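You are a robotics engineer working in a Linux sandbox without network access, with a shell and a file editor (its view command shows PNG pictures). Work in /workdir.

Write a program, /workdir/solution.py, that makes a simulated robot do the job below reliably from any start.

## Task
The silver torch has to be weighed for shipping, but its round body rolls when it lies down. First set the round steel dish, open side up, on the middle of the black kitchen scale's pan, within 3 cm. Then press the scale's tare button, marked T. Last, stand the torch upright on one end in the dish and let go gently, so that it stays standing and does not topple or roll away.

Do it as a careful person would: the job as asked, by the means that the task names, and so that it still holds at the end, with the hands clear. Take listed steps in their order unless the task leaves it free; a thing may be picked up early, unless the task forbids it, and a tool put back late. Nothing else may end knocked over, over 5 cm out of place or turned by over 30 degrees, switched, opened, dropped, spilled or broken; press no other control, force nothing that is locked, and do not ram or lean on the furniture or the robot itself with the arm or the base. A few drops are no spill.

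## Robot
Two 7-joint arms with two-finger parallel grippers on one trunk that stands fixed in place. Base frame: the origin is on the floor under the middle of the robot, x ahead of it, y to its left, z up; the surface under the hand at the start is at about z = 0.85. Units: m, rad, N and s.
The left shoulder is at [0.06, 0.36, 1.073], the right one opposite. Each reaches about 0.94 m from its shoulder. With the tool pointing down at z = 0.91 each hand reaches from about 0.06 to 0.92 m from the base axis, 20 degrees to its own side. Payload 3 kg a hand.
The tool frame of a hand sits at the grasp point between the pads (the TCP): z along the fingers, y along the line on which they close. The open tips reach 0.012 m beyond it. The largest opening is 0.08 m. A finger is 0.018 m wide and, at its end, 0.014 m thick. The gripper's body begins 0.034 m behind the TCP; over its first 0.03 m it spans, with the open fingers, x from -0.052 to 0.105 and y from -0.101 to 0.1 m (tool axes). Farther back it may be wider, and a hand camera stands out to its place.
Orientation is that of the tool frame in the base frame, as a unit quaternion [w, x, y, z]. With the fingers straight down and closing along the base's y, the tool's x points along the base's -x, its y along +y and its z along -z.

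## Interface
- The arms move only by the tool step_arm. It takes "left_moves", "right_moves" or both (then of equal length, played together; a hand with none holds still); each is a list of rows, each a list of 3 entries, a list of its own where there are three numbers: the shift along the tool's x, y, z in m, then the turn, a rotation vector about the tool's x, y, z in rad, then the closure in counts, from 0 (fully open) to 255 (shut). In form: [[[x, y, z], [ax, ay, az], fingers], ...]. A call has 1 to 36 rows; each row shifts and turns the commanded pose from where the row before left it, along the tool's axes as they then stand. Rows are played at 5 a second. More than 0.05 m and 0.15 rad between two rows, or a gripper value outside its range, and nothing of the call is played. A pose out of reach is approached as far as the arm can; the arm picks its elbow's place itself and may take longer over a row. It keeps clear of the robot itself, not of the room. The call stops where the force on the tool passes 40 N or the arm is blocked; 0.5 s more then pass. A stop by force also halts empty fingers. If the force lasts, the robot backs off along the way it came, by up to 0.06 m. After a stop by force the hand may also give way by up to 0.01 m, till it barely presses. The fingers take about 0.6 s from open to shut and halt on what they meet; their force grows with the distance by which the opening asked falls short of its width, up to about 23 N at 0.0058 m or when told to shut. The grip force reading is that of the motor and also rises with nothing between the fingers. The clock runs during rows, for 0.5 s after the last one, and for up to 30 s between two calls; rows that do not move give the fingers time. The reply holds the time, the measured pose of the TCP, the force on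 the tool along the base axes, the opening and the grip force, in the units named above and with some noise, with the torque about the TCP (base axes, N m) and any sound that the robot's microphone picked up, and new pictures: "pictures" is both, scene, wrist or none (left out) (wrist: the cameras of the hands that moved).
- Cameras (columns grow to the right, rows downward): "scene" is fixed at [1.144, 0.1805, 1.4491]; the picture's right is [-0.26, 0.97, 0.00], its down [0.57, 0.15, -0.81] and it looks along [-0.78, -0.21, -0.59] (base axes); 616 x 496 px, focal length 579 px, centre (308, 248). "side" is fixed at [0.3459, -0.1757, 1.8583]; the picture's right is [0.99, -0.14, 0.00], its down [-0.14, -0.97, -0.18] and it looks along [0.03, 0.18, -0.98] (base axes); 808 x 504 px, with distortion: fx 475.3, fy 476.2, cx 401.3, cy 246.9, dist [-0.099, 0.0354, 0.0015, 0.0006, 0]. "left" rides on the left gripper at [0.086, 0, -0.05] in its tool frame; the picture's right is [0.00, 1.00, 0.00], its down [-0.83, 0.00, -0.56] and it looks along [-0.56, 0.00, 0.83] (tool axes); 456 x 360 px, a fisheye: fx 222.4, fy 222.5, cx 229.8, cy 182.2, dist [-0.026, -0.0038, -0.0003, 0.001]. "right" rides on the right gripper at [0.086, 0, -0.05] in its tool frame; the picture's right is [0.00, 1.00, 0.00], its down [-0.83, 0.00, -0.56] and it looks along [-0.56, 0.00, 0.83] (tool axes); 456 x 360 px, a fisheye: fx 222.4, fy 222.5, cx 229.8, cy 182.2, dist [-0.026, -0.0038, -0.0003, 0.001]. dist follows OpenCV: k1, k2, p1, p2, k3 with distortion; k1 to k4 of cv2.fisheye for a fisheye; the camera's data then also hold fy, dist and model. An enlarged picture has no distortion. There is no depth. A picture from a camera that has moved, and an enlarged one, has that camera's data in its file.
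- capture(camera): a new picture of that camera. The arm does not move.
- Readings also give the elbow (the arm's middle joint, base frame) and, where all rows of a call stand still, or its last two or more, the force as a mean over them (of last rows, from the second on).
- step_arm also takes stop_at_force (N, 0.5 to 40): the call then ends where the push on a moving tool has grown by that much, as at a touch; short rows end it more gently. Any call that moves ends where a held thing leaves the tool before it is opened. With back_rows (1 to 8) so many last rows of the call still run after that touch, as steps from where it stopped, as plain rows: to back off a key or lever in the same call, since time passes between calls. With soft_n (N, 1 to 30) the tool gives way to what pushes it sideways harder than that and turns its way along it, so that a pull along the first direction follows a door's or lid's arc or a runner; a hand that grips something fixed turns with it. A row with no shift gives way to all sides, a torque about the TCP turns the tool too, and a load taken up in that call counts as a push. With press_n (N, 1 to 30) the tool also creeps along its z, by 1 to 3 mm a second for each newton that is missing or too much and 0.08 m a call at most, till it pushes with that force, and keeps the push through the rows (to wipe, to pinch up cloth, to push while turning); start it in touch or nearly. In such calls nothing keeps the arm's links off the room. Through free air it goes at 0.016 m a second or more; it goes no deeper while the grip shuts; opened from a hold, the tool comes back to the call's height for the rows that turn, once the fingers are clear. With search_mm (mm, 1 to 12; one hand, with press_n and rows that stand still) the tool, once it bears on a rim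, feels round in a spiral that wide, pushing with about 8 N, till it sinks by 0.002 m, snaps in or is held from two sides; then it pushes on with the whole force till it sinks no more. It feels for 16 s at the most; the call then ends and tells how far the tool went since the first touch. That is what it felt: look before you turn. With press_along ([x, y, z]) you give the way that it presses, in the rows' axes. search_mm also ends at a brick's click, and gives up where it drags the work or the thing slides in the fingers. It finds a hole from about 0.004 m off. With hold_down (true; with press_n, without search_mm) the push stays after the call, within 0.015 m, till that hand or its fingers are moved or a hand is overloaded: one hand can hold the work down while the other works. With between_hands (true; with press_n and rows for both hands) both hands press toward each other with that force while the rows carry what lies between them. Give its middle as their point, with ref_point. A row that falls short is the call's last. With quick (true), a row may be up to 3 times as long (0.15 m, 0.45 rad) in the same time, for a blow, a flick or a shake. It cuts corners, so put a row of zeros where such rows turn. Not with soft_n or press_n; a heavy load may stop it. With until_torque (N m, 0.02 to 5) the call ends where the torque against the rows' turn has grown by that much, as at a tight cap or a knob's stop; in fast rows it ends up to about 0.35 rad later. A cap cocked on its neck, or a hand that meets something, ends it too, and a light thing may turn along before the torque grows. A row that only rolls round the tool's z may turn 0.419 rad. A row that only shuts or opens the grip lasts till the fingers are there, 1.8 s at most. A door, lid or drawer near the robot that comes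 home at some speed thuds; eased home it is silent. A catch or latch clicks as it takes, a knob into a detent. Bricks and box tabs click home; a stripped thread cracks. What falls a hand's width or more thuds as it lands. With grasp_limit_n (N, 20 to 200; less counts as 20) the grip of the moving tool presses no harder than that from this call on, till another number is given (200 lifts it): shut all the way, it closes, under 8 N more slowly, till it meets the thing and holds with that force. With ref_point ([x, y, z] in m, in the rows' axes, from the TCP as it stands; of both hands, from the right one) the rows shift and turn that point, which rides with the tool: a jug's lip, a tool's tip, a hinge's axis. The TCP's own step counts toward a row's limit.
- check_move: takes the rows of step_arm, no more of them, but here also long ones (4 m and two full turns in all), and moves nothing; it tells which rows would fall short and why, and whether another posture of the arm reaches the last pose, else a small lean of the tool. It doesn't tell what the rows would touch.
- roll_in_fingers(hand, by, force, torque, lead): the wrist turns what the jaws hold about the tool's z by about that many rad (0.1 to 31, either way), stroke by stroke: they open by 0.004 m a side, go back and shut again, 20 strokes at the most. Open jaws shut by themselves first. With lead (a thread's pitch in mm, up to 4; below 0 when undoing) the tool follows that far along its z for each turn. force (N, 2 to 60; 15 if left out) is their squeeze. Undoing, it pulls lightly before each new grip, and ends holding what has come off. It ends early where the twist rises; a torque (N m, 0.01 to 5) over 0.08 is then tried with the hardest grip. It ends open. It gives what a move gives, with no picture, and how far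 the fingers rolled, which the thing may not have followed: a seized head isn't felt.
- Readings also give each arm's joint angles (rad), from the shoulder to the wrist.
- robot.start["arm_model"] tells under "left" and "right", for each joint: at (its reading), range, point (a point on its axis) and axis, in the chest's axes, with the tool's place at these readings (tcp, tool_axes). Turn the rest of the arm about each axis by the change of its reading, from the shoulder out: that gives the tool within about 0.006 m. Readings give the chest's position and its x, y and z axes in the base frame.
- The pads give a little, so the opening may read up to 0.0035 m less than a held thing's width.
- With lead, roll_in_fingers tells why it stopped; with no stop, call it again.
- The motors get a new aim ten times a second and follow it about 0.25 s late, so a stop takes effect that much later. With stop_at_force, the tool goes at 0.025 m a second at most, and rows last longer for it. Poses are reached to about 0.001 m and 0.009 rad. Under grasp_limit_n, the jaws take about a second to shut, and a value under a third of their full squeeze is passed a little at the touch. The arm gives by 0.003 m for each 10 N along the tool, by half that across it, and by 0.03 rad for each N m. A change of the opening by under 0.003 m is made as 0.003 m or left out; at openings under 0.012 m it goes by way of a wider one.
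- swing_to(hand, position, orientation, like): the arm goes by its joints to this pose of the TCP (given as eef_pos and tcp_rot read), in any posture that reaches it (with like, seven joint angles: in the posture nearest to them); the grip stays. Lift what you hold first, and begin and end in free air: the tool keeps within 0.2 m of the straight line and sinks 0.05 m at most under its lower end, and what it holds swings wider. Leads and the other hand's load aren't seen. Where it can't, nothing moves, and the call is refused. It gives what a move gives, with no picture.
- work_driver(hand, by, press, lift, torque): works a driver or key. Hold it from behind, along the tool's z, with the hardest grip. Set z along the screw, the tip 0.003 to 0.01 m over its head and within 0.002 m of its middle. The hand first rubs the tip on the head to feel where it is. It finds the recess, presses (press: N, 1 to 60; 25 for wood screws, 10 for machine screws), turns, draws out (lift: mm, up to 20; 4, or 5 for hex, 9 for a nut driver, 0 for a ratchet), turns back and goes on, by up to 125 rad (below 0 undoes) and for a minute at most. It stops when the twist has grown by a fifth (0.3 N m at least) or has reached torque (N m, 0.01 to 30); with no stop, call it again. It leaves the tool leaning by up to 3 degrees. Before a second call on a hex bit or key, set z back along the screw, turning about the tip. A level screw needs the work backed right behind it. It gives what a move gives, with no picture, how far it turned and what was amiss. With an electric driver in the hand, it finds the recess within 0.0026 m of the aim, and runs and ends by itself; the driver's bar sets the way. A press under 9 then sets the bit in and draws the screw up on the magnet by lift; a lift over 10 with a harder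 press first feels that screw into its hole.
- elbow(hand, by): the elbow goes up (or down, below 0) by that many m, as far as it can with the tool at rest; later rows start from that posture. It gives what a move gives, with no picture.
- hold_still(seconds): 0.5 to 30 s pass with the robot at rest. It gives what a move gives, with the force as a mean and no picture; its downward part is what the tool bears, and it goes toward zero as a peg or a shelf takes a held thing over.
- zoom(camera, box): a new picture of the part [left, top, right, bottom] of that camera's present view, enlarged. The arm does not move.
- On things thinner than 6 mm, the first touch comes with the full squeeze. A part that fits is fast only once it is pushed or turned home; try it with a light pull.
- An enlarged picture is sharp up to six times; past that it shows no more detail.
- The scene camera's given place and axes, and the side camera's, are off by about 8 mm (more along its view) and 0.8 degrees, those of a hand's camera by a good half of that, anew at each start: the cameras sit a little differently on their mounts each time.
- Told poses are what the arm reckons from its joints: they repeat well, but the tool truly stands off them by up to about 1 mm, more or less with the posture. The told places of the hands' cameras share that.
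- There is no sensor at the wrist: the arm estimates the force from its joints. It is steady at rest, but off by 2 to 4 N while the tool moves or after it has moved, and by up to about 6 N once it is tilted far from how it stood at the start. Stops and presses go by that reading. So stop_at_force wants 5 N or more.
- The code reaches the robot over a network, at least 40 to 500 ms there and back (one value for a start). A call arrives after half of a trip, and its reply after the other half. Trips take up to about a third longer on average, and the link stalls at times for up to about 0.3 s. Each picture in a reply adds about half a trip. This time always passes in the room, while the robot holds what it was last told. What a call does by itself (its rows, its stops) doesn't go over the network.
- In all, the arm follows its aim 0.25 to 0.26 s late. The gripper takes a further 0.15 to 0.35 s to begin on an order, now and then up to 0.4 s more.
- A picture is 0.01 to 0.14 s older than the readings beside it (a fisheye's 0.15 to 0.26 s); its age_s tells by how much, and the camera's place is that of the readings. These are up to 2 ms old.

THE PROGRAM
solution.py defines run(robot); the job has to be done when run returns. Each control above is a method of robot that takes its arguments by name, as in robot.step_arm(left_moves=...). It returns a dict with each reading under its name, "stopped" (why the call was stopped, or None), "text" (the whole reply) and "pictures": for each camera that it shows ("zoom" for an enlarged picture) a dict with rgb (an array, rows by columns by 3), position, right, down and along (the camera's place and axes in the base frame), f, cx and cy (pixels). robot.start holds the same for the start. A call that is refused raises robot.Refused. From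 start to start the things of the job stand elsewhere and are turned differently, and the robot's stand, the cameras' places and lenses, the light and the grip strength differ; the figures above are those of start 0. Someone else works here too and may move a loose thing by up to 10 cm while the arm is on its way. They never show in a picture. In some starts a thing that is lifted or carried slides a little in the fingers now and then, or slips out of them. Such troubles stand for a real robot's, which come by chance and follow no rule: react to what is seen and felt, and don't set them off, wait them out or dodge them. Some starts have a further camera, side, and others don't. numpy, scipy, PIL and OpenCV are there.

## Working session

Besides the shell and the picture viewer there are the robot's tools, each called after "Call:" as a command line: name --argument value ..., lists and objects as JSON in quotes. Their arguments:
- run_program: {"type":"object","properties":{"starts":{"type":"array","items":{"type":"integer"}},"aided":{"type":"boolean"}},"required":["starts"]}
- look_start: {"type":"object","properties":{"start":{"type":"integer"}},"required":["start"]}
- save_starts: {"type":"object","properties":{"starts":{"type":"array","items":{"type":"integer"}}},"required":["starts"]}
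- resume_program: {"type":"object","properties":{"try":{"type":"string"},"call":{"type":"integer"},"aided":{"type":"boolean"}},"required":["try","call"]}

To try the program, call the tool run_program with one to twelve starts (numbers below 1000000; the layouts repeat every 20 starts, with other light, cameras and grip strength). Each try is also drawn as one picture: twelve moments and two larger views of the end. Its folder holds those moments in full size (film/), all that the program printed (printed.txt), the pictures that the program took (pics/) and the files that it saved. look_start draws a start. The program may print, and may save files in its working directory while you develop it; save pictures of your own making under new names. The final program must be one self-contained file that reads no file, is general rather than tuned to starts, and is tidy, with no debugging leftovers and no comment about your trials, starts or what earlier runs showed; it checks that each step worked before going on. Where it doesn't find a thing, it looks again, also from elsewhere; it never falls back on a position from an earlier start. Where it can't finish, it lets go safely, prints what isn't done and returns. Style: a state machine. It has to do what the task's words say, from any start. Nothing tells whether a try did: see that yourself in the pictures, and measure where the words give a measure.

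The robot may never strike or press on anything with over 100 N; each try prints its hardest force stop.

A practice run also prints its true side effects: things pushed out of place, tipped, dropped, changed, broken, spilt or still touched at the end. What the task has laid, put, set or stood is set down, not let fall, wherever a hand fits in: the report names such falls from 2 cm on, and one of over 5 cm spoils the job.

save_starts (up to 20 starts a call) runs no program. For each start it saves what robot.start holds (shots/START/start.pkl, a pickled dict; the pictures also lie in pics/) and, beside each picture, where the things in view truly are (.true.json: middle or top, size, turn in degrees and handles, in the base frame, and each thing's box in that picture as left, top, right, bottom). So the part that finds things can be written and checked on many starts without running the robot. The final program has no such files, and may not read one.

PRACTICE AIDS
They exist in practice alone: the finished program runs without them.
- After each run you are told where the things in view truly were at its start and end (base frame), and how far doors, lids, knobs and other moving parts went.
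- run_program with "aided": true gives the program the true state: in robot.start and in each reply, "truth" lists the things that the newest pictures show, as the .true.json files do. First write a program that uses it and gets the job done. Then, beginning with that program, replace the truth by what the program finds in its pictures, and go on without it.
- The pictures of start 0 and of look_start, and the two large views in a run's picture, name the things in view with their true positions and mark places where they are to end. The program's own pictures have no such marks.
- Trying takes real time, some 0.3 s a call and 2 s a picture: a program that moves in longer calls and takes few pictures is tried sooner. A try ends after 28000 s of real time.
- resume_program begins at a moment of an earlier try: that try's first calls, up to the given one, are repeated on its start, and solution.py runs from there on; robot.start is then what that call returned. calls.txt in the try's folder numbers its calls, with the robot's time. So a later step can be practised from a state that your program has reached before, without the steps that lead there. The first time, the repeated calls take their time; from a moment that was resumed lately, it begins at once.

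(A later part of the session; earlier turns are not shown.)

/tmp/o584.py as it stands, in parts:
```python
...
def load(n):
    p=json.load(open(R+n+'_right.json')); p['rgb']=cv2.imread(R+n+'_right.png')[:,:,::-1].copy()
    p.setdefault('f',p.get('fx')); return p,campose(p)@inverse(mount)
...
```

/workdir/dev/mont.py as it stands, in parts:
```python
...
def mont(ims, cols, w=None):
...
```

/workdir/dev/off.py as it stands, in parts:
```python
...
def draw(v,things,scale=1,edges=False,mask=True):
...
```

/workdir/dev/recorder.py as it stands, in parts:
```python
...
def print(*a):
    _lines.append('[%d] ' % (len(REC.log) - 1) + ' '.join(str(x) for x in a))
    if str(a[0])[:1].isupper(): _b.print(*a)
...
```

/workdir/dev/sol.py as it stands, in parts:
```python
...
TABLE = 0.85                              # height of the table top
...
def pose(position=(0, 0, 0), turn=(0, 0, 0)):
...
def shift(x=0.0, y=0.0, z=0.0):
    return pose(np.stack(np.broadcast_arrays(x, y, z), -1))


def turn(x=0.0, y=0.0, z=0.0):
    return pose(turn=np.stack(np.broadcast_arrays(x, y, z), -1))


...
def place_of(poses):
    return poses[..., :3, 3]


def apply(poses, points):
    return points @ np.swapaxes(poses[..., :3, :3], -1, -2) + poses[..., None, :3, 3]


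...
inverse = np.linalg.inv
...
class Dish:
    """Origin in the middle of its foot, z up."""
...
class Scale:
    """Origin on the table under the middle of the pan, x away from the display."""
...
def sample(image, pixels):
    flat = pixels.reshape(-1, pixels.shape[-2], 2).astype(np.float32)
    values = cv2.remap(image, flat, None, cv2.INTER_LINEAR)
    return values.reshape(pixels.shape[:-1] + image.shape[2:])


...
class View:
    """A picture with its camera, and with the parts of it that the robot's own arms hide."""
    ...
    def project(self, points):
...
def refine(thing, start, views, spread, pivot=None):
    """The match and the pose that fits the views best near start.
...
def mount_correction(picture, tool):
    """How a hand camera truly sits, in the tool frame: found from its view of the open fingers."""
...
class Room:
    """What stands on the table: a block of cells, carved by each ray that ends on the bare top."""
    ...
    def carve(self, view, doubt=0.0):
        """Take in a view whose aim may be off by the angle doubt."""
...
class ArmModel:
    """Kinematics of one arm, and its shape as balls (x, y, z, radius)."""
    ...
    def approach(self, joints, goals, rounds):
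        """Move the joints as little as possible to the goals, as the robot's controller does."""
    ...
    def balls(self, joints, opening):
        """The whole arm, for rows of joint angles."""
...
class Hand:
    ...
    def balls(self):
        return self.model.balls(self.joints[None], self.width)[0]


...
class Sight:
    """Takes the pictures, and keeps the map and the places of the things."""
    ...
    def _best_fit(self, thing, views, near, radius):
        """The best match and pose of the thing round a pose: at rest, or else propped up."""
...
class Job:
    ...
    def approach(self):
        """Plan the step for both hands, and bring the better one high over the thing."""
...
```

View /tmp/x.png

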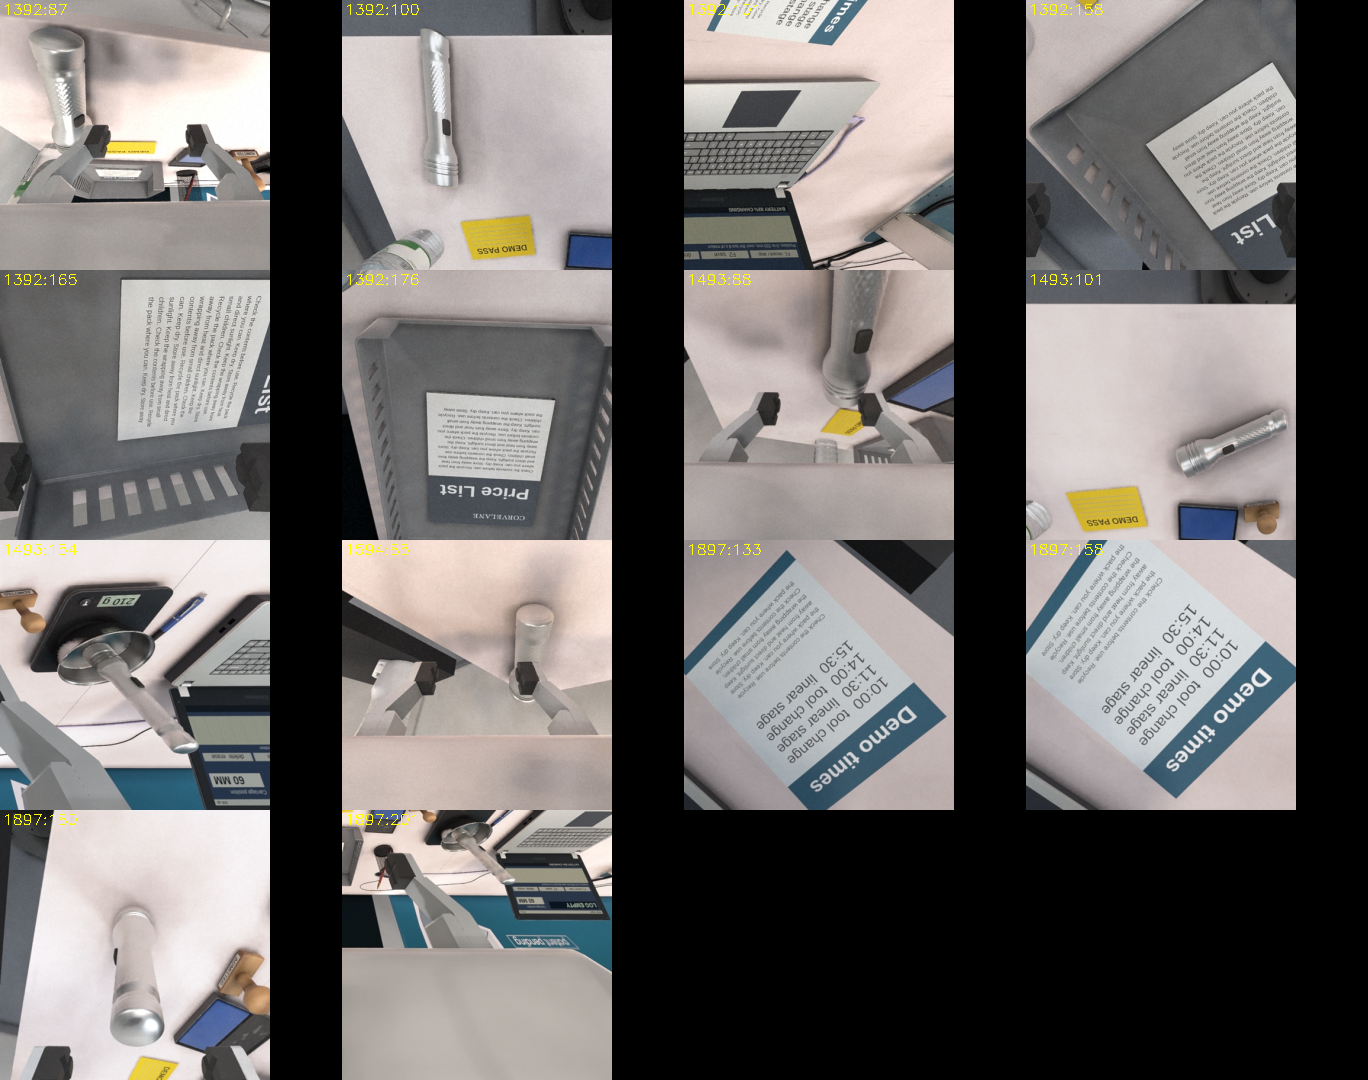

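```bash
cd /workdir; cat > /tmp/rl.py <<'E'
"replay from the pics folder of an unrecorded run"
import sys,json,glob; sys.path.insert(0,'/workdir/dev')
from off import *
st=pickle.load(open('/workdir/shots/4/start.pkl','rb'))
def campose(p):
    M=np.eye(4); M[:3,:3]=np.array([p['right'],p['down'],p['along']]).T; M[:3,3]=p['position']; return M
def tool0(s):
    w,x,y,z=st[s+'_tcp_rot']; return pose(st[s+'_eef_pos'],Rotation.from_quat((x,y,z,w)).as_rotvec())
MOUNT={s:inverse(tool0(s))@campose(st['pictures'][s]) for s in('left','right')}
MOD={s:ArmModel(st,s) for s in MOUNT}
class Run:
    def __init__(s,n):
        s.dir=glob.glob('/workdir/runs/*_start%s'%n)[-1]+'/pics/'; s.H={}; s.C={}
        for side in MOUNT:
            p=s.pic(sorted(glob.glob(s.dir+'*_%s.png'%side))[1]); H=campose(p)@inverse(MOUNT[side]); s.C[side]=mount_correction(p,H)[1]
    def pic(s,f):
        if isinstance(f,int): f=glob.glob(s.dir+'%03d_*.png'%f)[0]
        p=json.load(open(f[:-3]+'json')); p['rgb']=cv2.imread(f)[:,:,::-1].copy(); p['kind']=f.split('_')[-1][:-4]; return p
    def at(s,*ns):
        for n in ns:
            p=s.pic(n); s.H[p['kind']]=campose(p)@inverse(MOUNT[p['kind']])
        s.balls=np.vstack([MOD[k].balls(MOD[k].approach(MOD[k].zero[None],H[None],30)[0],0.08)[0] for k,H in s.H.items()])
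    def view(s,n):
        p=s.pic(n)
        if p['kind']=='scene': return View(p,s.balls)
        k=min(s.H,key=lambda k:np.linalg.norm(place_of(s.H[k]@MOUNT[k])-p['position'])); H=s.H[k]
        return View(p,s.balls,H@s.C[k]@inverse(H))
    def sight(s,scale,dish,*surveys):
        S=Sight.__new__(Sight); S.room=Room(); S.places={Scale:shift(*scale,TABLE)@turn(z=np.radians(3)),Dish:shift(*dish,TABLE+Scale.TOP)}
        for n in surveys:
            s.at(n,n+1); S.room.carve(s.view(n)); S.room.carve(s.view(n+1))
        return S
def aim(v,z=TABLE+0.02):
    d=v.axes[2]; return pose(v.eye+d*(z-v.eye[2])/d[2])
E
cat > /tmp/t1.py <<'E'
sys=__import__('sys'); sys.path.insert(0,'/tmp')
from rl import *
r=Run(1897); S=r.sight((0.628,0.081),(0.627,0.077),6,42,75,111)
ims=[]
for lr,ns in ((111,(115,116,117,118,119,120)),(139,(143,144,145)),(196,(200,))):
    r.at(lr,lr+1)
    for n in ns:
        v=r.view(n); near=S.places[Dish] if n==ns[0] else aim(v)
        print(n,end=' '); s,P=S._best_fit(Dish,[v],near,0.06)
        if n==ns[0] or s>0.36: ims.append(cv2.resize(draw(v,[(Dish,P)],1),(400,400)))
        if n==ns[0]: print('   metal',sample(v.metal,v.project(apply(S.places[Dish],Dish.METAL))),'edges only',refine(HeldDish,S.places[Dish],[v],S.FLAT)[0])
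cv2.imwrite('/tmp/x.png',mont(ims,3))
E
python /tmp/t1.py
```

```text
115 fit dish 0.61 [0.623 0.073 0.868] 0.0
   metal [1. 1. 0. 1. 1. 1.] edges only 0.7089440364605101
116 fit dish 0.04 [0.578 0.2   0.85 ] 0.0
loose dish 0.11 [0.618 0.202 0.89 ] 1.2
117 fit dish 0.06 [0.558 0.24  0.85 ] 0.0
118 fit dish 0.03 [0.463 0.282 0.85 ] 0.0
loose dish 0.05 [0.474 0.273 0.89 ] 0.69
119 fit dish 0.05 [ 0.466 -0.229  0.85 ] 0.0
loose dish 0.1 [ 0.464 -0.229  0.859] 0.28
loose dish 0.04 [ 0.497 -0.241  0.872] 0.37
loose dish 0.14 [ 0.442 -0.232  0.925] 0.82
120 fit dish 0.08 [ 0.556 -0.304  0.85 ] 0.0
loose dish 0.09 [ 0.525 -0.259  0.895] 0.5
143 fit dish 0.0 [0.574 0.082 0.868] 0.0
   metal [0. 0. 0. 0. 0. 0.] edges only 1.3877787807814457e-17
144 fit dish 0.14 [ 0.707 -0.229  0.85 ] 0.0
loose dish 0.17 [ 0.657 -0.184  0.883] 0.34
loose dish 0.18 [ 0.65  -0.194  0.896] 0.31
loose dish 0.16 [ 0.669 -0.192  0.872] 0.28
145 fit dish 0.14 [ 0.707 -0.229  0.85 ] 0.0
loose dish 0.16 [ 0.657 -0.185  0.884] 0.34
loose dish 0.17 [ 0.68 -0.2   0.86] 0.24
200 fit dish 0.57 [0.63  0.079 0.868] 0.0
   metal [1.    0.394 0.891 0.    0.    0.366] edges only 0.6294601658960847
```

View /tmp/x.png

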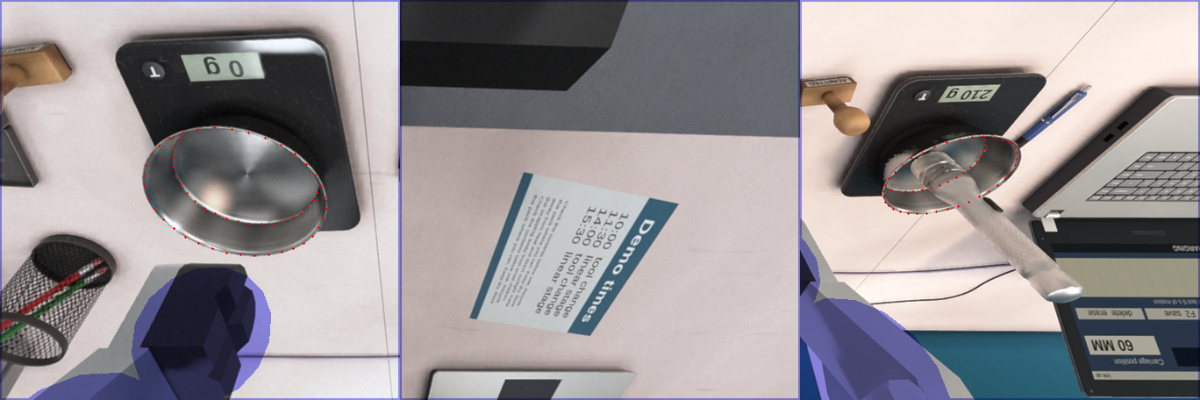

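```bash
cd /workdir; md5sum solution.py /tmp/final_021.py; wc -l solution.py dev/src/*.py; cat dev/build.sh; cat dev/src/f_sight.py
```

```text
279feee4e06dce630e2148bda05d6e82  solution.py
279feee4e06dce630e2148bda05d6e82  /tmp/final_021.py
  1352 solution.py
   303 dev/src/a_base.py
   298 dev/src/b_vision.py
    71 dev/src/c_arm.py
   133 dev/src/d_hand.py
   157 dev/src/e_plan.py
   156 dev/src/f_sight.py
   244 dev/src/g_job.py
  2714 total
#!/bin/bash
cd /workdir/dev; cat src/*.py > sol.py; grep -v '#DEV' sol.py > final.py
if [ "$1" = "rec" ]; then cat sol.py recorder.py > ../solution.py; elif [ "$1" = "final" ]; then cp final.py ../solution.py; fi


# ---------------------------------------------------------------------------- finding the things

class Sight:
    """Takes the pictures, and keeps the map and the places of the things."""
    FLAT = (0.005, 0.005, 0, 0, 0, 0.06)              # spreads for refine()
    FREE = (0.005, 0.005, 0.006, 0.08, 0.08, 0.06)
    CERTAIN = 0.1                                     # so far over SURE, a match ends the search

    def __init__(self, robot, hands):
        self.robot, self.hands = robot, hands
        self.room, self.places = Room(), {}
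        for hand in hands:
            self.room.carve(self._wide_view(hand, robot.start["pictures"][hand.side]))

    def _arms(self):
        return np.vstack([hand.balls() for hand in self.hands])

    def _capture(self, camera):
        return self.robot.capture(camera=camera)["pictures"][camera]

    def _view(self, hand, picture):
        return View(picture, self._arms(), hand.pose @ hand.mount[1] @ inverse(hand.pose))

    def _wide_view(self, hand, picture):
        if hand.width > 0.079:
            hand.mount = best_of([hand.mount, mount_correction(picture, hand.pose)])
        return self._view(hand, picture)

    def look(self, hand):
        return self._wide_view(hand, self._capture(hand.side))

    def overview(self):
        """The views of both hands, by hand. They and the scene camera's also improve the map."""
        views = {hand: self.look(hand) for hand in self.hands}
        for view in views.values():
            self.room.carve(view)
        self.room.carve(View(self._capture("scene"), self._arms()), doubt=0.02)
        return views

    def enlarge(self, views, points, radius):
        """An enlarged picture round some points, from the hand that sees them best."""
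        point = points.mean(0)
        ring = point + circle(radius, 0, Dish.ROUND)[0]

        def merit(hand):
            view = views[hand]
            inner, outer = (view.sees(at, view.project(at)).mean() for at in (points, ring))
            return inner ** 3 * outer / np.linalg.norm(point - view.eye)

        hand = max(views, key=merit)
        view = views[hand]
        half = np.clip(radius * view.camera["f"] / np.linalg.norm(point - view.eye), 25, 150)
        centre = np.clip(view.project(point), half, np.array(view.rgb.shape[1::-1]) - half)
        box = [int(value) for value in (*(centre - half), *(centre + half))]
        return self._view(hand, self.robot.zoom(camera=hand.side, box=box)["pictures"]["zoom"])

    def _spots(self, thing, views, near=None, radius=None):
        """Points on the table, scale or dish at which the thing might rest."""
        grid = table_grid()
        if near is None:
            pixels = [view.project(grid) for view in views]
            bare = np.any([view.sees(grid, at) & (sample(view.bare, at) > 0.5)
                           for view, at in zip(views, pixels)], 0)
            top = self.room.relief()[0]
            taken = ndimage.binary_dilation(~bare & top, iterations=7)
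            spots = grid[ndimage.binary_erosion(taken, iterations=5, border_value=1) & top]
        else:
            spots = grid[np.linalg.norm(grid[..., :2] - place_of(near)[:2], axis=-1) < radius]
        if thing is not Scale:
            spots[Scale.gap(self.places[Scale], spots) < 0, 2] += Scale.TOP
        if thing is Torch:
            dish = place_of(self.places[Dish])
            inside = np.linalg.norm(spots[:, :2] - dish[:2], axis=1) < Dish.FLOOR_RADIUS
            spots[inside, 2] = dish[2] + Dish.FLOOR
        return pose(spots)

    def _search(self, thing, views, spots, attitudes, spread, count=4, apart=(0.5, 0.025)):
        poses = np.concatenate(spots[:, None] @ attitudes)
        return search(thing, poses, views, spread, count, apart)

    def _best_fit(self, thing, views, near, radius):
        """The best match and pose of the thing round a pose: at rest, or else propped up."""
        spots = self._spots(thing, views, near, radius)
        score, place = self._search(thing, views, spots, thing.RESTING, self.FLAT)[0]
        print("fit", thing.NAME, round(score, 2), np.round(place_of(place), 3), round(lean(place), 2)) #DEV
        if score < thing.SURE + self.CERTAIN and thing.PROPPED is not None:
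            fits = [refine(thing, start, views, self.FREE) for start in (place, near)]
            fits += self._search(thing, views, spots, thing.PROPPED, self.FREE, 2)
            fits = [fit for fit in fits if is_propped(thing, fit[1])]
            for f in fits: print("loose", thing.NAME, round(f[0], 2), np.round(place_of(f[1]), 3), round(lean(f[1]), 2)) #DEV
            better = [fit for fit in fits if fit[0] > max(score, thing.SURE) + 0.07]
            score, place = best_of([(score, place), *better])
        return score, spun_like(thing, place, near)

    def _accept(self, thing, fits):
        score, place = best_of(fits)
        if score < thing.SURE:
            raise Trouble(f"the {thing.NAME} was not found")
        self.places[thing] = place

    def _candidates(self, thing, views):
        """Where the thing was last, and then the likeliest places on the whole table."""
        if thing in self.places:
            yield self.places[thing]
        spots = self._spots(thing, views)
        for _, place in self._search(thing, views, spots, thing.RESTING, self.FLAT, 6, (3, 0.06)):
            yield place

    def find(self, thing, views):
        """Search the table, and judge each candidate in an enlarged picture. views: by hand."""
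        fits = []
        for place in self._candidates(thing, list(views.values())):
            enlarged = self.enlarge(views, apply(place, thing.BALLS[:, :3]), 0.14)
            fits.append(self._best_fit(thing, [enlarged], place, 0.06))
            if fits[-1][0] > thing.SURE + self.CERTAIN:
                break
        first_sight = thing not in self.places
        self._accept(thing, fits)
        if first_sight:
            self.room.exempt(placed(self.places[thing], thing.BALLS))

    def track(self, thing, hand, radius):
        """See from close by where exactly the thing is now."""
        before = self.places[thing]

        def fits_in(view):
            fits = (self._best_fit(thing, [view], before, radius),
                    refine(thing, before, [view], self.FLAT))
            print("track", [round(f[0], 2) for f in fits], [place_of(f[1]).round(3) for f in fits]) #DEV
            return [(score + self.CERTAIN * near_to(place, before, 0.012, 0.1), place)
                    for score, place in fits]

        view = self.look(hand)
        fits = fits_in(view)
        if best_of(fits)[0] < thing.SURE + self.CERTAIN:
            fits += fits_in(self.enlarge({hand: view}, place_of(before)[None], 0.09))
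        self._accept(thing, fits)

    def display_shows_zero(self, views):
        """Whether the display reads "0 g": the weight of any of the things takes more digits."""
        scale = self.places[Scale]
        corners = apply(scale, np.array(rectangle(*Scale.DISPLAY, Scale.TOP)[1:]))
        return count_glyphs(self.enlarge(views, corners, 0.05), scale) == len("0g")

    def grip_on(self, shape, hand, grip):
        """The hand's grip on what it holds, which may have slid or swung in the fingers."""
        views, tools = [self.look(hand)], hand.pose @ shape.SLIPS
        tool = tools[match(shape, tools @ inverse(grip), views, 0.0015).argmax()]
        score, seen = refine(shape, tool @ inverse(grip), views, shape.PLAY, tool)
        unmoved = match(shape, hand.pose @ inverse(grip), views)
        print("held", round(score, 2), round(float(unmoved), 2), place_of(inverse(hand.pose) @ seen).round(4), rotvec(inverse(hand.pose) @ seen @ grip).round(2)) #DEV
        if max(score, unmoved) < shape.SURE - self.CERTAIN:
            raise Trouble(f"it cannot be seen how the {shape.NAME} lies in the fingers")
        return inverse(seen) @ hand.pose if score > max(shape.SURE, unmoved + 0.1) else grip
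```

```bash
cd /workdir; cat dev/src/g_job.py
```

```text
# ---------------------------------------------------------------------------- the job

class Job:
    """The state machine. Each state is a method that returns the next state."""
    LOOKOUTS = ((0.40, 0.25, 1.17), (0.52, 0.17, 1.19), (0.36, 0.38, 1.16), (0.64, 0.30, 1.2))
    MOST_ROUNDS, HIGHEST_COST = 36, 1000

    def __init__(self, robot):
        self.robot = robot
        self.hands = [Hand(robot, side) for side in ("left", "right")]
        self.sight = Sight(robot, self.hands)
        self.places = self.sight.places
        self.hand = self.hands[0]         # the hand at work
        self.task = self.plan = None
        self.lookouts = collections.deque(self.LOOKOUTS)
        self.blocked = False              # whether the last reach for a thing met something
        self.settled = set()              # the things that a hand has set down at their goals
        self.presses = self.clicks = 0    # of the tare button, since the dish was set down
        self.tared = False
        self.setbacks = 0                 # in the present step
        self.rounds = self.landings = 0

    def run(self):
        state = self.survey
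        while state:
            print("--", state.__name__) #DEV
            try:
                state = state()
            except (Trouble, self.robot.Refused) as trouble:
                print(f"Setback in {state.__name__}: {trouble}")
                self.rounds += 1
                self.setbacks += not isinstance(trouble, Slip)
                if state in (self.survey, self.close_in):
                    self.lookouts.rotate(-1)
                state = self.recover if self.rounds < self.MOST_ROUNDS else self.give_up

    # ------------------------------------------------------------------------ what is done

    def pan(self):
        return self.places[Scale] @ shift(z=Scale.TOP)

    def dish_done(self):
        return (Dish in self.settled and lean(self.places[Dish]) < 0.15
                and distance(self.places[Dish], self.pan()) < (0.027 if self.tared else 0.018))

    def torch_done(self):
        play = Dish.FLOOR_RADIUS - Torch.HEAD
        return (Torch in self.settled and lean(self.places[Torch]) < Torch.UPRIGHT
                and distance(self.places[Torch], self.places[Dish]) < play)

    def torch_in_the_way(self):
        """Whether the torch rests in the dish or on the scale."""
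        torch = self.places[Torch]
        foot = place_of(at_height(torch, TABLE))
        return (distance(torch, self.places[Dish]) < Dish.RIM
                or Scale.gap(self.places[Scale], foot[None])[0] < 0)

    def holding(self):
        if self.task is None or self.task.goal is None or self.hand.closure < 255:
            return False
        least, most = self.task.thing.HELD_WIDTH
        return least < self.hand.width < most

    def check_grip(self):
        """See that the thing is still held, and how; returns its pose."""
        thing = self.task.thing
        if not self.holding():
            raise Slip(f"the {thing.NAME} has slipped out of the fingers")
        if self.task.held:
            grip = self.sight.grip_on(self.task.held, self.hand, self.plan.grip)
            self.plan = self.plan._replace(grip=grip)
        self.places[thing] = self.hand.pose @ inverse(self.plan.grip)
        return self.places[thing]

    def torch_task(self, spot=None):
        """The next move of the torch: to stand it on a spot, or else to get it into the open."""
        torch, obstacles = self.places[Torch], Obstacles(self.sight.room, self.places, Torch)
        aside = obstacles.open_spot(torch)
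        if lean(torch) < Torch.UPRIGHT:
            return standing_task(torch, aside if spot is None else spot)
        gaps = obstacles.gaps(placed(torch @ UPENDING_GRIP, ArmModel.hand_balls(WIDE)))
        print("gap", gaps.min().round(4), place_of(aside).round(2)) #DEV
        if spot is None or self.blocked or gaps.min() < -0.005:
            return freeing_task(torch, aside)
        return upending_task(torch, spot)

    # ------------------------------------------------------------------------ states

    def survey(self):
        """Look over the table with both hands; after a failure, from somewhere else."""
        for hand in sorted(self.hands, key=lambda each: each is not self.hand):
            hand.go_to(hand.station(*self.lookouts[0]))
        views = self.sight.overview()
        for thing in (Scale, Dish, Torch):
            self.sight.find(thing, views)
        if self.presses and not self.tared:
            self.tared = self.sight.display_shows_zero(views) or self.clicks > 1
        return self.choose

    def choose(self):
        """Pick the first step that is not done yet."""
        dish = self.places[Dish]
        if self.dish_done() and self.tared and self.torch_done():
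            return self.finish
        self.rounds += 1
        if self.rounds >= self.MOST_ROUNDS:
            return self.give_up
        if self.dish_done() and self.tared:
            self.task = self.torch_task(pose(place_of(dish)) @ shift(z=Dish.FLOOR))
        elif self.torch_in_the_way():
            self.task = self.torch_task()
        elif self.dish_done():
            self.task = button_task(self.places[Scale])
        else:
            self.task = dish_task(dish, self.pan())
        return self.approach

    def approach(self):
        """Plan the step for both hands, and bring the better one high over the thing."""
        thing, plans = self.task.thing, []
        for hand, other in (self.hands, self.hands[::-1]):
            obstacles = Obstacles(self.sight.room, self.places, thing, other.parked_balls())
            plans.append((best_plan(hand, self.task, obstacles, self.setbacks), other))
        self.plan, other = min(plans, key=lambda entry: entry[0].cost)
        print("plan", [round(p.cost, 1) for p, _ in plans], self.plan.joints.round(1), place_of(self.plan.grip).round(3), #DEV
              [(*place_of(w).round(2).tolist(), round(np.degrees(heading(w[:3, 0] + w[:3, 2])))) for w in self.plan.way[-3:]]) #DEV
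        if self.plan.cost > self.HIGHEST_COST:
            raise Trouble(f"neither hand has a clear way to the {thing.NAME}")
        self.hand = hand = self.plan.hand
        other.go_to(other.station(*Hand.PARKING))
        hand.withdraw()
        route = tool_route(self.task, self.plan.grip, self.plan.way)
        hand.swing(route[0], self.plan.joints)
        if not hand.can_reach(*route[1:]):
            raise Trouble(f"the planned way with the {thing.NAME} is out of reach")
        return self.close_in

    def close_in(self):
        """Come down in two stages, and see at each that the thing is where the plan has it."""
        thing, hand = self.task.thing, self.hand
        for stage, opening, radius, tolerance in ((HOVER, 0.08, 0.12, 0.02),
                                                  (CLOSE, self.task.opening, 0.04, 0.01)):
            before = self.places[thing]
            hand.grip(opening)
            hand.move(before @ self.plan.grip @ stage)
            self.sight.track(thing, hand, radius)
            if not near_to(before, self.places[thing], tolerance, 0.2):
                print(f"The {thing.NAME} is not where it was seen before.")
                return self.choose
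        return self.press if thing is Scale else self.take

    def take(self):
        thing, hand = self.task.thing, self.hand
        self.blocked = True
        hand.ease_to(self.places[thing] @ self.plan.grip)
        self.blocked, self.landings = False, 0
        self.settled.discard(thing)
        if thing is Dish:
            self.tared, self.presses, self.clicks = False, 0, 0
        hand.grip(0)
        if not self.holding():
            raise Trouble(f"the fingers missed the {thing.NAME}")
        return self.carry

    def carry(self):
        """Lift the thing and bring it, the right way up, near its goal."""
        self.hand.move(*[step @ self.plan.grip for step in self.plan.way[:-1]], stride=0.03)
        self.check_grip()
        return self.align

    def align(self):
        """Hold the thing upright over its goal, making up for any sliding in the fingers."""
        for _ in range(3):
            above = self.plan.way[-1]
            self.hand.move(above @ self.plan.grip, stride=0.02)
            error = inverse(above) @ self.check_grip()
            if np.linalg.norm(place_of(error)) < 0.005 and lean(error) < 0.04:
                break
        return self.set_down

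    def set_down(self):
        """Lower the thing till it is felt, and seen, to stand on what is to bear it."""
        goal = self.task.goal
        self.hand.touch_down(self.plan.way[-1][2, 3] - goal[2, 3] + 0.014, 0.0015)
        place = self.check_grip()
        print("touch", round(place[2, 3] - goal[2, 3], 4), round(lean(place) - lean(goal), 3)) #DEV
        if abs(place[2, 3] - goal[2, 3]) < 0.01 and abs(lean(place) - lean(goal)) < 0.08:
            return self.release
        self.landings += 1
        if self.landings > 2:
            raise Trouble(f"the {self.task.thing.NAME} does not come to stand")
        self.hand.move(shift(z=0.03) @ self.hand.pose, stride=0.01)
        return self.align

    def release(self):
        self.hand.grip(self.task.opening)
        self.settled.add(self.task.thing)
        self.setbacks = 0
        return self.survey

    def press(self):
        """Press the tare button with shut fingers.

        The next survey reads the display; if it cannot be read, the click of a second press counts.
        """
        hand = self.hand
        hand.ease_to(shift(z=0.01) @ self.places[Scale] @ self.plan.grip)
        reply = hand.touch_down(0.02, 0.001, force=7)
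        print("press", round(hand.pose[2, 3], 4), "click" in reply["text"]) #DEV
        self.presses, self.setbacks = self.presses + 1, 0
        self.clicks += "click" in reply["text"]
        return self.survey

    def recover(self):
        """Put back what is still held, free the fingers and look again."""
        self.let_go()
        return self.survey

    def let_go(self):
        hand = self.hand
        if self.holding() and hand.trail:
            hand.put_back()
        if self.task and self.task.goal is not None and hand.closure == 255:
            hand.grip(self.task.opening)

    def finish(self):
        print("Done: the dish is on the pan, the scale is tared and the torch stands in the dish.")

    def give_up(self):
        try:
            self.let_go()
            self.hand.withdraw()
        except (Trouble, self.robot.Refused) as trouble:
            print(f"The hand could not be brought clear: {trouble}")
        steps = (("dish on the pan", self.dish_done()), ("tare", self.tared),
                 ("torch standing in the dish", self.torch_done()))
        missing = [name for name, done in steps if not done]
        print("Not done:", ", ".join(missing) or "the last check that all still stands")


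def run(robot):
    Job(robot).run()
```

```bash
cd /workdir; cat dev/src/a_base.py
```

```text
"""Set the steel dish on the kitchen scale, tare the scale, and stand the torch in the dish.

The things are found by fitting their outlines to the edges in the pictures. Arm moves are
rehearsed on a model of the arm against a map of what stands on the table. A state machine
(class Job) runs the steps, checks each one, and looks again when a thing has moved or slipped.

A pose is a 4 x 4 matrix in the base frame; most functions also take stacks of poses.
"""
import collections
import itertools

import cv2
import numpy as np
from scipy import ndimage
from scipy.spatial.transform import Rotation

TABLE = 0.85                              # height of the table top
AREA = ((0.16, 1.0), (-0.68, 0.68))       # x and y range in which things are sought
CELL = 0.01                               # step of the grids over that area
CRUISE = TABLE + 0.3                      # height at which empty hands travel


class Trouble(Exception):
    """A step did not go as planned."""


class Slip(Trouble):
    """The load has left the fingers."""


# ---------------------------------------------------------------------------- poses

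def pose(position=(0, 0, 0), turn=(0, 0, 0)):
    position, turn = np.broadcast_arrays(np.array(position, float), np.array(turn, float))
    result = np.tile(np.eye(4), position.shape[:-1] + (1, 1))
    result[..., :3, :3] = Rotation.from_rotvec(turn.reshape(-1, 3).copy()).as_matrix().reshape(
        turn.shape + (3,))
    result[..., :3, 3] = position
    return result


def shift(x=0.0, y=0.0, z=0.0):
    return pose(np.stack(np.broadcast_arrays(x, y, z), -1))


def turn(x=0.0, y=0.0, z=0.0):
    return pose(turn=np.stack(np.broadcast_arrays(x, y, z), -1))


def rotvec(poses):
    matrices = poses[..., :3, :3]
    return Rotation.from_matrix(matrices.reshape(-1, 3, 3)).as_rotvec().reshape(matrices.shape[:-1])


def place_of(poses):
    return poses[..., :3, 3]


def apply(poses, points):
    return points @ np.swapaxes(poses[..., :3, :3], -1, -2) + poses[..., None, :3, 3]


def placed(poses, balls):
    """Balls (x, y, z, radius) carried along by poses."""
    centres = apply(poses, balls[:, :3])
    return np.concatenate([centres, np.broadcast_to(balls[:, 3:], centres[..., :1].shape)], -1)


def at_height(poses, z):
    return shift(z=z - poses[..., 2, 3]) @ poses


def distance(a, b):
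    """Distance between two poses as seen from above."""
    return float(np.linalg.norm((place_of(a) - place_of(b))[:2]))


def near_to(a, b, length, angle):
    """Whether two poses differ by less than a length and an angle."""
    step = inverse(a) @ b
    return np.linalg.norm(place_of(step)) < length and np.linalg.norm(rotvec(step)) < angle


def heading(vector):
    return float(np.arctan2(vector[1], vector[0]))


def lean(of):
    """Angle between a pose's z axis and the vertical."""
    return float(np.arccos(np.clip(of[2, 2], -1, 1)))


def between(a, b, count):
    """count poses in even steps from a (left out) to b, along a new first axis."""
    a, b = np.broadcast_arrays(a, b)
    share = (np.arange(1, count + 1) / count).reshape((-1,) + (1,) * (a.ndim - 1))
    steps = a @ pose(turn=share * rotvec(inverse(a) @ b))
    steps[..., :3, 3] = place_of(a) + share * (place_of(b) - place_of(a))
    return steps


inverse = np.linalg.inv
DOWN = turn(y=np.pi)                      # fingers straight down, camera towards the robot
HOVER, CLOSE = shift(z=-0.11), shift(z=-0.045)    # from a grip back to where the hand looks at it


# ---------------------------------------------------------------------------- the things
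# An outline is a set of edge points with their tangents and contrasts. Seen from outside, it runs
# anticlockwise; a contrast of 1 says that it is brighter outside, -1 darker, and 0 says nothing.
# Besides its outline and its measures, a thing has:
#   SURE              the match from which on it counts as seen
#   DEPTH             how far to either side of an edge the contrast is read
#   METAL             points that have to look like bright metal
#   BALLS             its bulk, as rows of x, y, z and radius
#   RESTING, PROPPED  its attitudes on a flat top, and on the edge of something
#   HELD_WIDTH        the range of the opening while the fingers hold it
#   SLIPS, PLAY       its large and its small moves between the fingers, in the tool frame

def circle(radius, z, angles):
    """Points and tangents on a circle round the z axis."""
    cos, sin = np.cos(angles), np.sin(angles)
    return (np.stack([radius * cos, radius * sin, z + 0 * cos], -1),
            np.stack([-sin, cos, 0 * cos], -1))


def polyline(corners, step, margin=0.0):
    """Points and tangents along straight lines, keeping a margin from the corners."""
    points, tangents = [], []
    for a, b in itertools.pairwise(np.array(corners, float)):
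        length = np.linalg.norm(b - a)
        for along in np.arange(margin + step / 2, length - margin, step):
            points.append(a + (b - a) * along / length)
            tangents.append((b - a) / length)
    return np.array(points), np.array(tangents)


def rectangle(x, y, z):
    return [(x[i], y[j], z) for i, j in ((0, 0), (1, 0), (1, 1), (0, 1), (0, 0))]


def joined(*parts):
    """An outline from parts of the form (points, tangents, contrast)."""
    points, tangents, contrasts = zip(*parts)
    members = np.repeat(np.eye(len(parts)), [part.shape[-2] for part in points], axis=0)
    return np.concatenate(points, -2), np.concatenate(tangents, -2), members @ contrasts, members


def sight_radius(points, eyes, z):
    """How far from the z axis the lines from points to eyes pass the height z."""
    sight = eyes[:, None] - points
    passing = points + sight * (z - points[..., 2:]) / np.maximum(sight[..., 2:], 1e-3)
    return np.linalg.norm(passing[..., :2], axis=-1)


class Dish:
    """Origin in the middle of its foot, z up."""
    NAME, DEPTH, SURE = "dish", 0.003, 0.42
    RIM, HEIGHT, FLOOR_RADIUS, FLOOR = 0.074, 0.042, 0.063, 0.014
    WALL_SLOPE = np.radians(18)
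    HELD_WIDTH = (0.001, 0.012)
    ROUND = np.linspace(0, 2 * np.pi, 36, endpoint=False)
    EDGES = joined((*circle(RIM, HEIGHT, ROUND), 0), (*circle(FLOOR_RADIUS, FLOOR, ROUND), -1))
    BALLS = np.array([(*point, 0.021) for point in circle(0.055, 0.021, ROUND[::3])[0]])
    METAL = circle(0.035, FLOOR, ROUND[::6])[0]
    RESTING = pose()[None]
    PROPPED = turn(z=ROUND[::3]) @ shift(z=0.012) @ turn(y=0.2)

    @classmethod
    def outline(cls, eyes):
        """The outline as seen from each of the eyes (in the own frame), and which points show."""
        points = cls.EDGES[0]
        clear = sight_radius(points, eyes, cls.HEIGHT) < cls.RIM - 0.004
        return *cls.EDGES, clear | (points[:, 2] == cls.HEIGHT)


class HeldDish(Dish):
    """The dish in the fingers, where it may mirror anything: only its edges count."""
    METAL, SURE = None, 0.5
    EDGES = joined((*circle(Dish.RIM, Dish.HEIGHT, Dish.ROUND), 0),
                   (*circle(Dish.FLOOR_RADIUS, Dish.FLOOR, Dish.ROUND), 0))
    PLAY = (0.006, 0.002, 0.004, 0.03, 0.12, 0.02)
    SLIPS = np.concatenate(turn(y=np.arange(-0.6, 0.61, 0.05)[:, None])
                           @ shift(z=np.arange(-0.008, 0.025, 0.002)))


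class Scale:
    """Origin on the table under the middle of the pan, x away from the display."""
    NAME, DEPTH, SURE = "scale", 0.002, 0.5
    TOP = 0.018
    BODY = ((-0.128, 0.092), (-0.085, 0.085))
    DISPLAY = ((-0.1165, -0.0915), (-0.0305, 0.0305))
    BUTTON = (-0.104, -0.056, 0.021)
    EDGES = joined((*polyline(rectangle(*BODY, TOP), 0.014, 0.02), 1),
                   (*polyline(rectangle(*DISPLAY, TOP), 0.005, 0.002), -1))
    METAL = None
    BALLS = np.array([(x, y, 0, 0.04) for x in np.linspace(-0.095, 0.06, 5)
                      for y in (-0.05, 0, 0.05)])
    RESTING = turn(z=np.radians(np.arange(0, 360, 8)))
    PROPPED = None

    @classmethod
    def gap(cls, place, points):
        """How far points lie outside the scale's body."""
        low, high = np.transpose([*cls.BODY, (-1, cls.TOP)])
        local = apply(inverse(place), points)
        beyond = np.maximum(low - local, local - high)
        return np.linalg.norm(np.maximum(beyond, 0), axis=-1) + np.minimum(beyond.max(-1), 0)

    @classmethod
    def outline(cls, eyes):
        return *cls.EDGES, True


class Torch:
    """Origin in the middle of its axis, z from the wide head to the tail."""
    NAME, DEPTH, SURE = "torch", 0.0, 0.4
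    HALF, HEAD, BARREL = 0.082, 0.0217, 0.0147
    HELD_WIDTH = (0.022, 0.036)
    PLAY = (0.002, 0.001, 0.005, 0.01, 0.04, 0)
    SLIPS = turn(y=np.arange(-0.3, 0.31, 0.05))
    UPRIGHT = 0.4                         # it cannot stand with more lean than this
    STATIONS = np.linspace(-0.078, 0.078, 18)
    RADII = np.interp(STATIONS, (-0.046, -0.021), (HEAD, BARREL))
    SLOPES = np.gradient(RADII, STATIONS)
    GROOVES = (-0.0655, -0.0585, -0.0515)
    BALLS = np.column_stack([0 * RADII, 0 * RADII, STATIONS, RADII])[1::3]
    METAL = np.delete(circle(0.5 * RADII, STATIONS, 2.4 * np.arange(18))[0], (1, 2, 3, 7, 8), 0)
    LYING = shift(z=0.019) @ turn(y=np.radians(92.3))     # on head and tail, the tail towards x
    STANDING = shift(z=HALF)
    RESTING = np.array([*turn(z=Dish.ROUND) @ LYING, STANDING])
    TILTS = np.array([-0.42, -0.28, -0.14, 0.14, 0.28, 0.42])
    PROPPED = np.concatenate(turn(z=Dish.ROUND[:, None]) @ shift(z=0.018 + HALF * abs(TILTS))
                             @ turn(y=np.pi / 2 + TILTS))

    @classmethod
    def outline(cls, eyes):
        facing = np.arctan2(eyes[:, 1:2], eyes[:, :1])
        away = np.hypot(eyes[:, 1:2], eyes[:, :1]) + 1e-6
        graze = np.arccos(np.clip((cls.RADII + cls.SLOPES * (eyes[:, 2:] - cls.STATIONS)) / away,
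                                  -1, 1))
        parts = []
        for side in (1, -1):
            points = circle(cls.RADII, cls.STATIONS, facing + side * graze)[0]
            tangents = circle(cls.SLOPES, 1.0, facing + side * graze)[0]
            parts += [(points[:, span], tangents[:, span], 0) for span in np.s_[:7, 7:]]
        arc = facing + np.linspace(-0.9, 0.9, 7)
        parts.append((*circle(cls.HEAD, np.repeat(cls.GROOVES, 5), np.tile(arc[:, 1:-1], 3)), 0))
        for end, radius in ((-cls.HALF, cls.HEAD), (cls.HALF, cls.BARREL)):
            face_seen = eyes[:, 2:] / end > 1
            parts.append((*circle(radius - 0.001, end, arc + np.pi * face_seen), 0))
        return *joined(*parts), True


class HeldTorch:
    """The torch across the fingers, which their camera sees nearly end-on; in the torch's frame."""
    NAME, DEPTH, METAL, SURE = "torch", 0.0, None, 0.5
    PLAY = (0.003, 0.001, 0, 0, 0.03, 0.01)
    SLIPS = np.concatenate(turn(y=np.arange(-0.4, 0.8, 0.025)[:, None])
                           @ shift(x=np.arange(-0.03, 0.009, 0.002)))
    CAP = 0.014
    ARC = np.linspace(-1.5, 1.5, 24)
    STATIONS, SIDES = np.repeat(np.linspace(0.035, 0.078, 10), 2), np.tile((1, -1), 10)

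    @classmethod
    def outline(cls, eyes):
        """The cap on the tail, the barrel's sides, and as much of the head as shows beside them."""
        facing = np.arctan2(eyes[:, 1:2], eyes[:, :1])
        graze = np.arccos(np.minimum(Torch.BARREL / np.hypot(eyes[:, 1:2], eyes[:, :1]), 1))
        barrel = circle(Torch.BARREL, cls.STATIONS, facing + cls.SIDES * graze)[0]
        points, tangents = np.concatenate([circle(cls.CAP, Torch.HALF, facing + Dish.ROUND),
                                           (barrel, np.broadcast_to((0, 0, 1), barrel.shape)),
                                           circle(Torch.HEAD, -0.046, facing + cls.ARC)], 2)
        shown = (points[..., 2] > 0) | (sight_radius(points, eyes, Torch.HALF) > Torch.BARREL)
        return *joined((points, tangents, 0)), shown


class Fingers:
    """The open fingers as their own hand's camera sees them, in the tool frame."""
    DEPTH, METAL = 0.0, None
    BACK = ((9, 68, -32), (9, 68.5, -21.5), (9, 55.5, -5.5), (9, 55.5, 10), (9, 40, 10))    # mm
    PAD = ((9, 50.8, 10), (9, 50.8, -5.5), (-9, 50, -5.5))
    FRONT = ((-9, 42, -5.5), (-9, 50, -5.5), (-9, 57, -20.5))
    EDGES = joined(*[(*polyline(np.multiply(line, (1, side, 1)) / 1000, 0.002), dark * side)
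                     for line, dark in ((BACK, 0), (PAD, -1), (FRONT, 0)) for side in (1, -1)])

    @classmethod
    def outline(cls, eyes):
        return *cls.EDGES, True


def spun_like(thing, place, other):
    """A round thing looks the same however it is spun about its axis: spin it to match other."""
    if thing is Scale:
        return place
    if thing is Torch and lean(place) > Torch.UPRIGHT:
        other = Torch.LYING
    return place @ turn(z=heading((inverse(place) @ other)[:3, 0]))


def is_propped(thing, place):
    """Whether a pose is both tilted and raised, as when the thing lies on something's edge."""
    rest = min(thing.RESTING, key=lambda rest: abs(lean(rest) - lean(place)))
    return abs(lean(rest) - lean(place)) > 0.06 and place[2, 3] > TABLE + rest[2, 3] + 0.006
```

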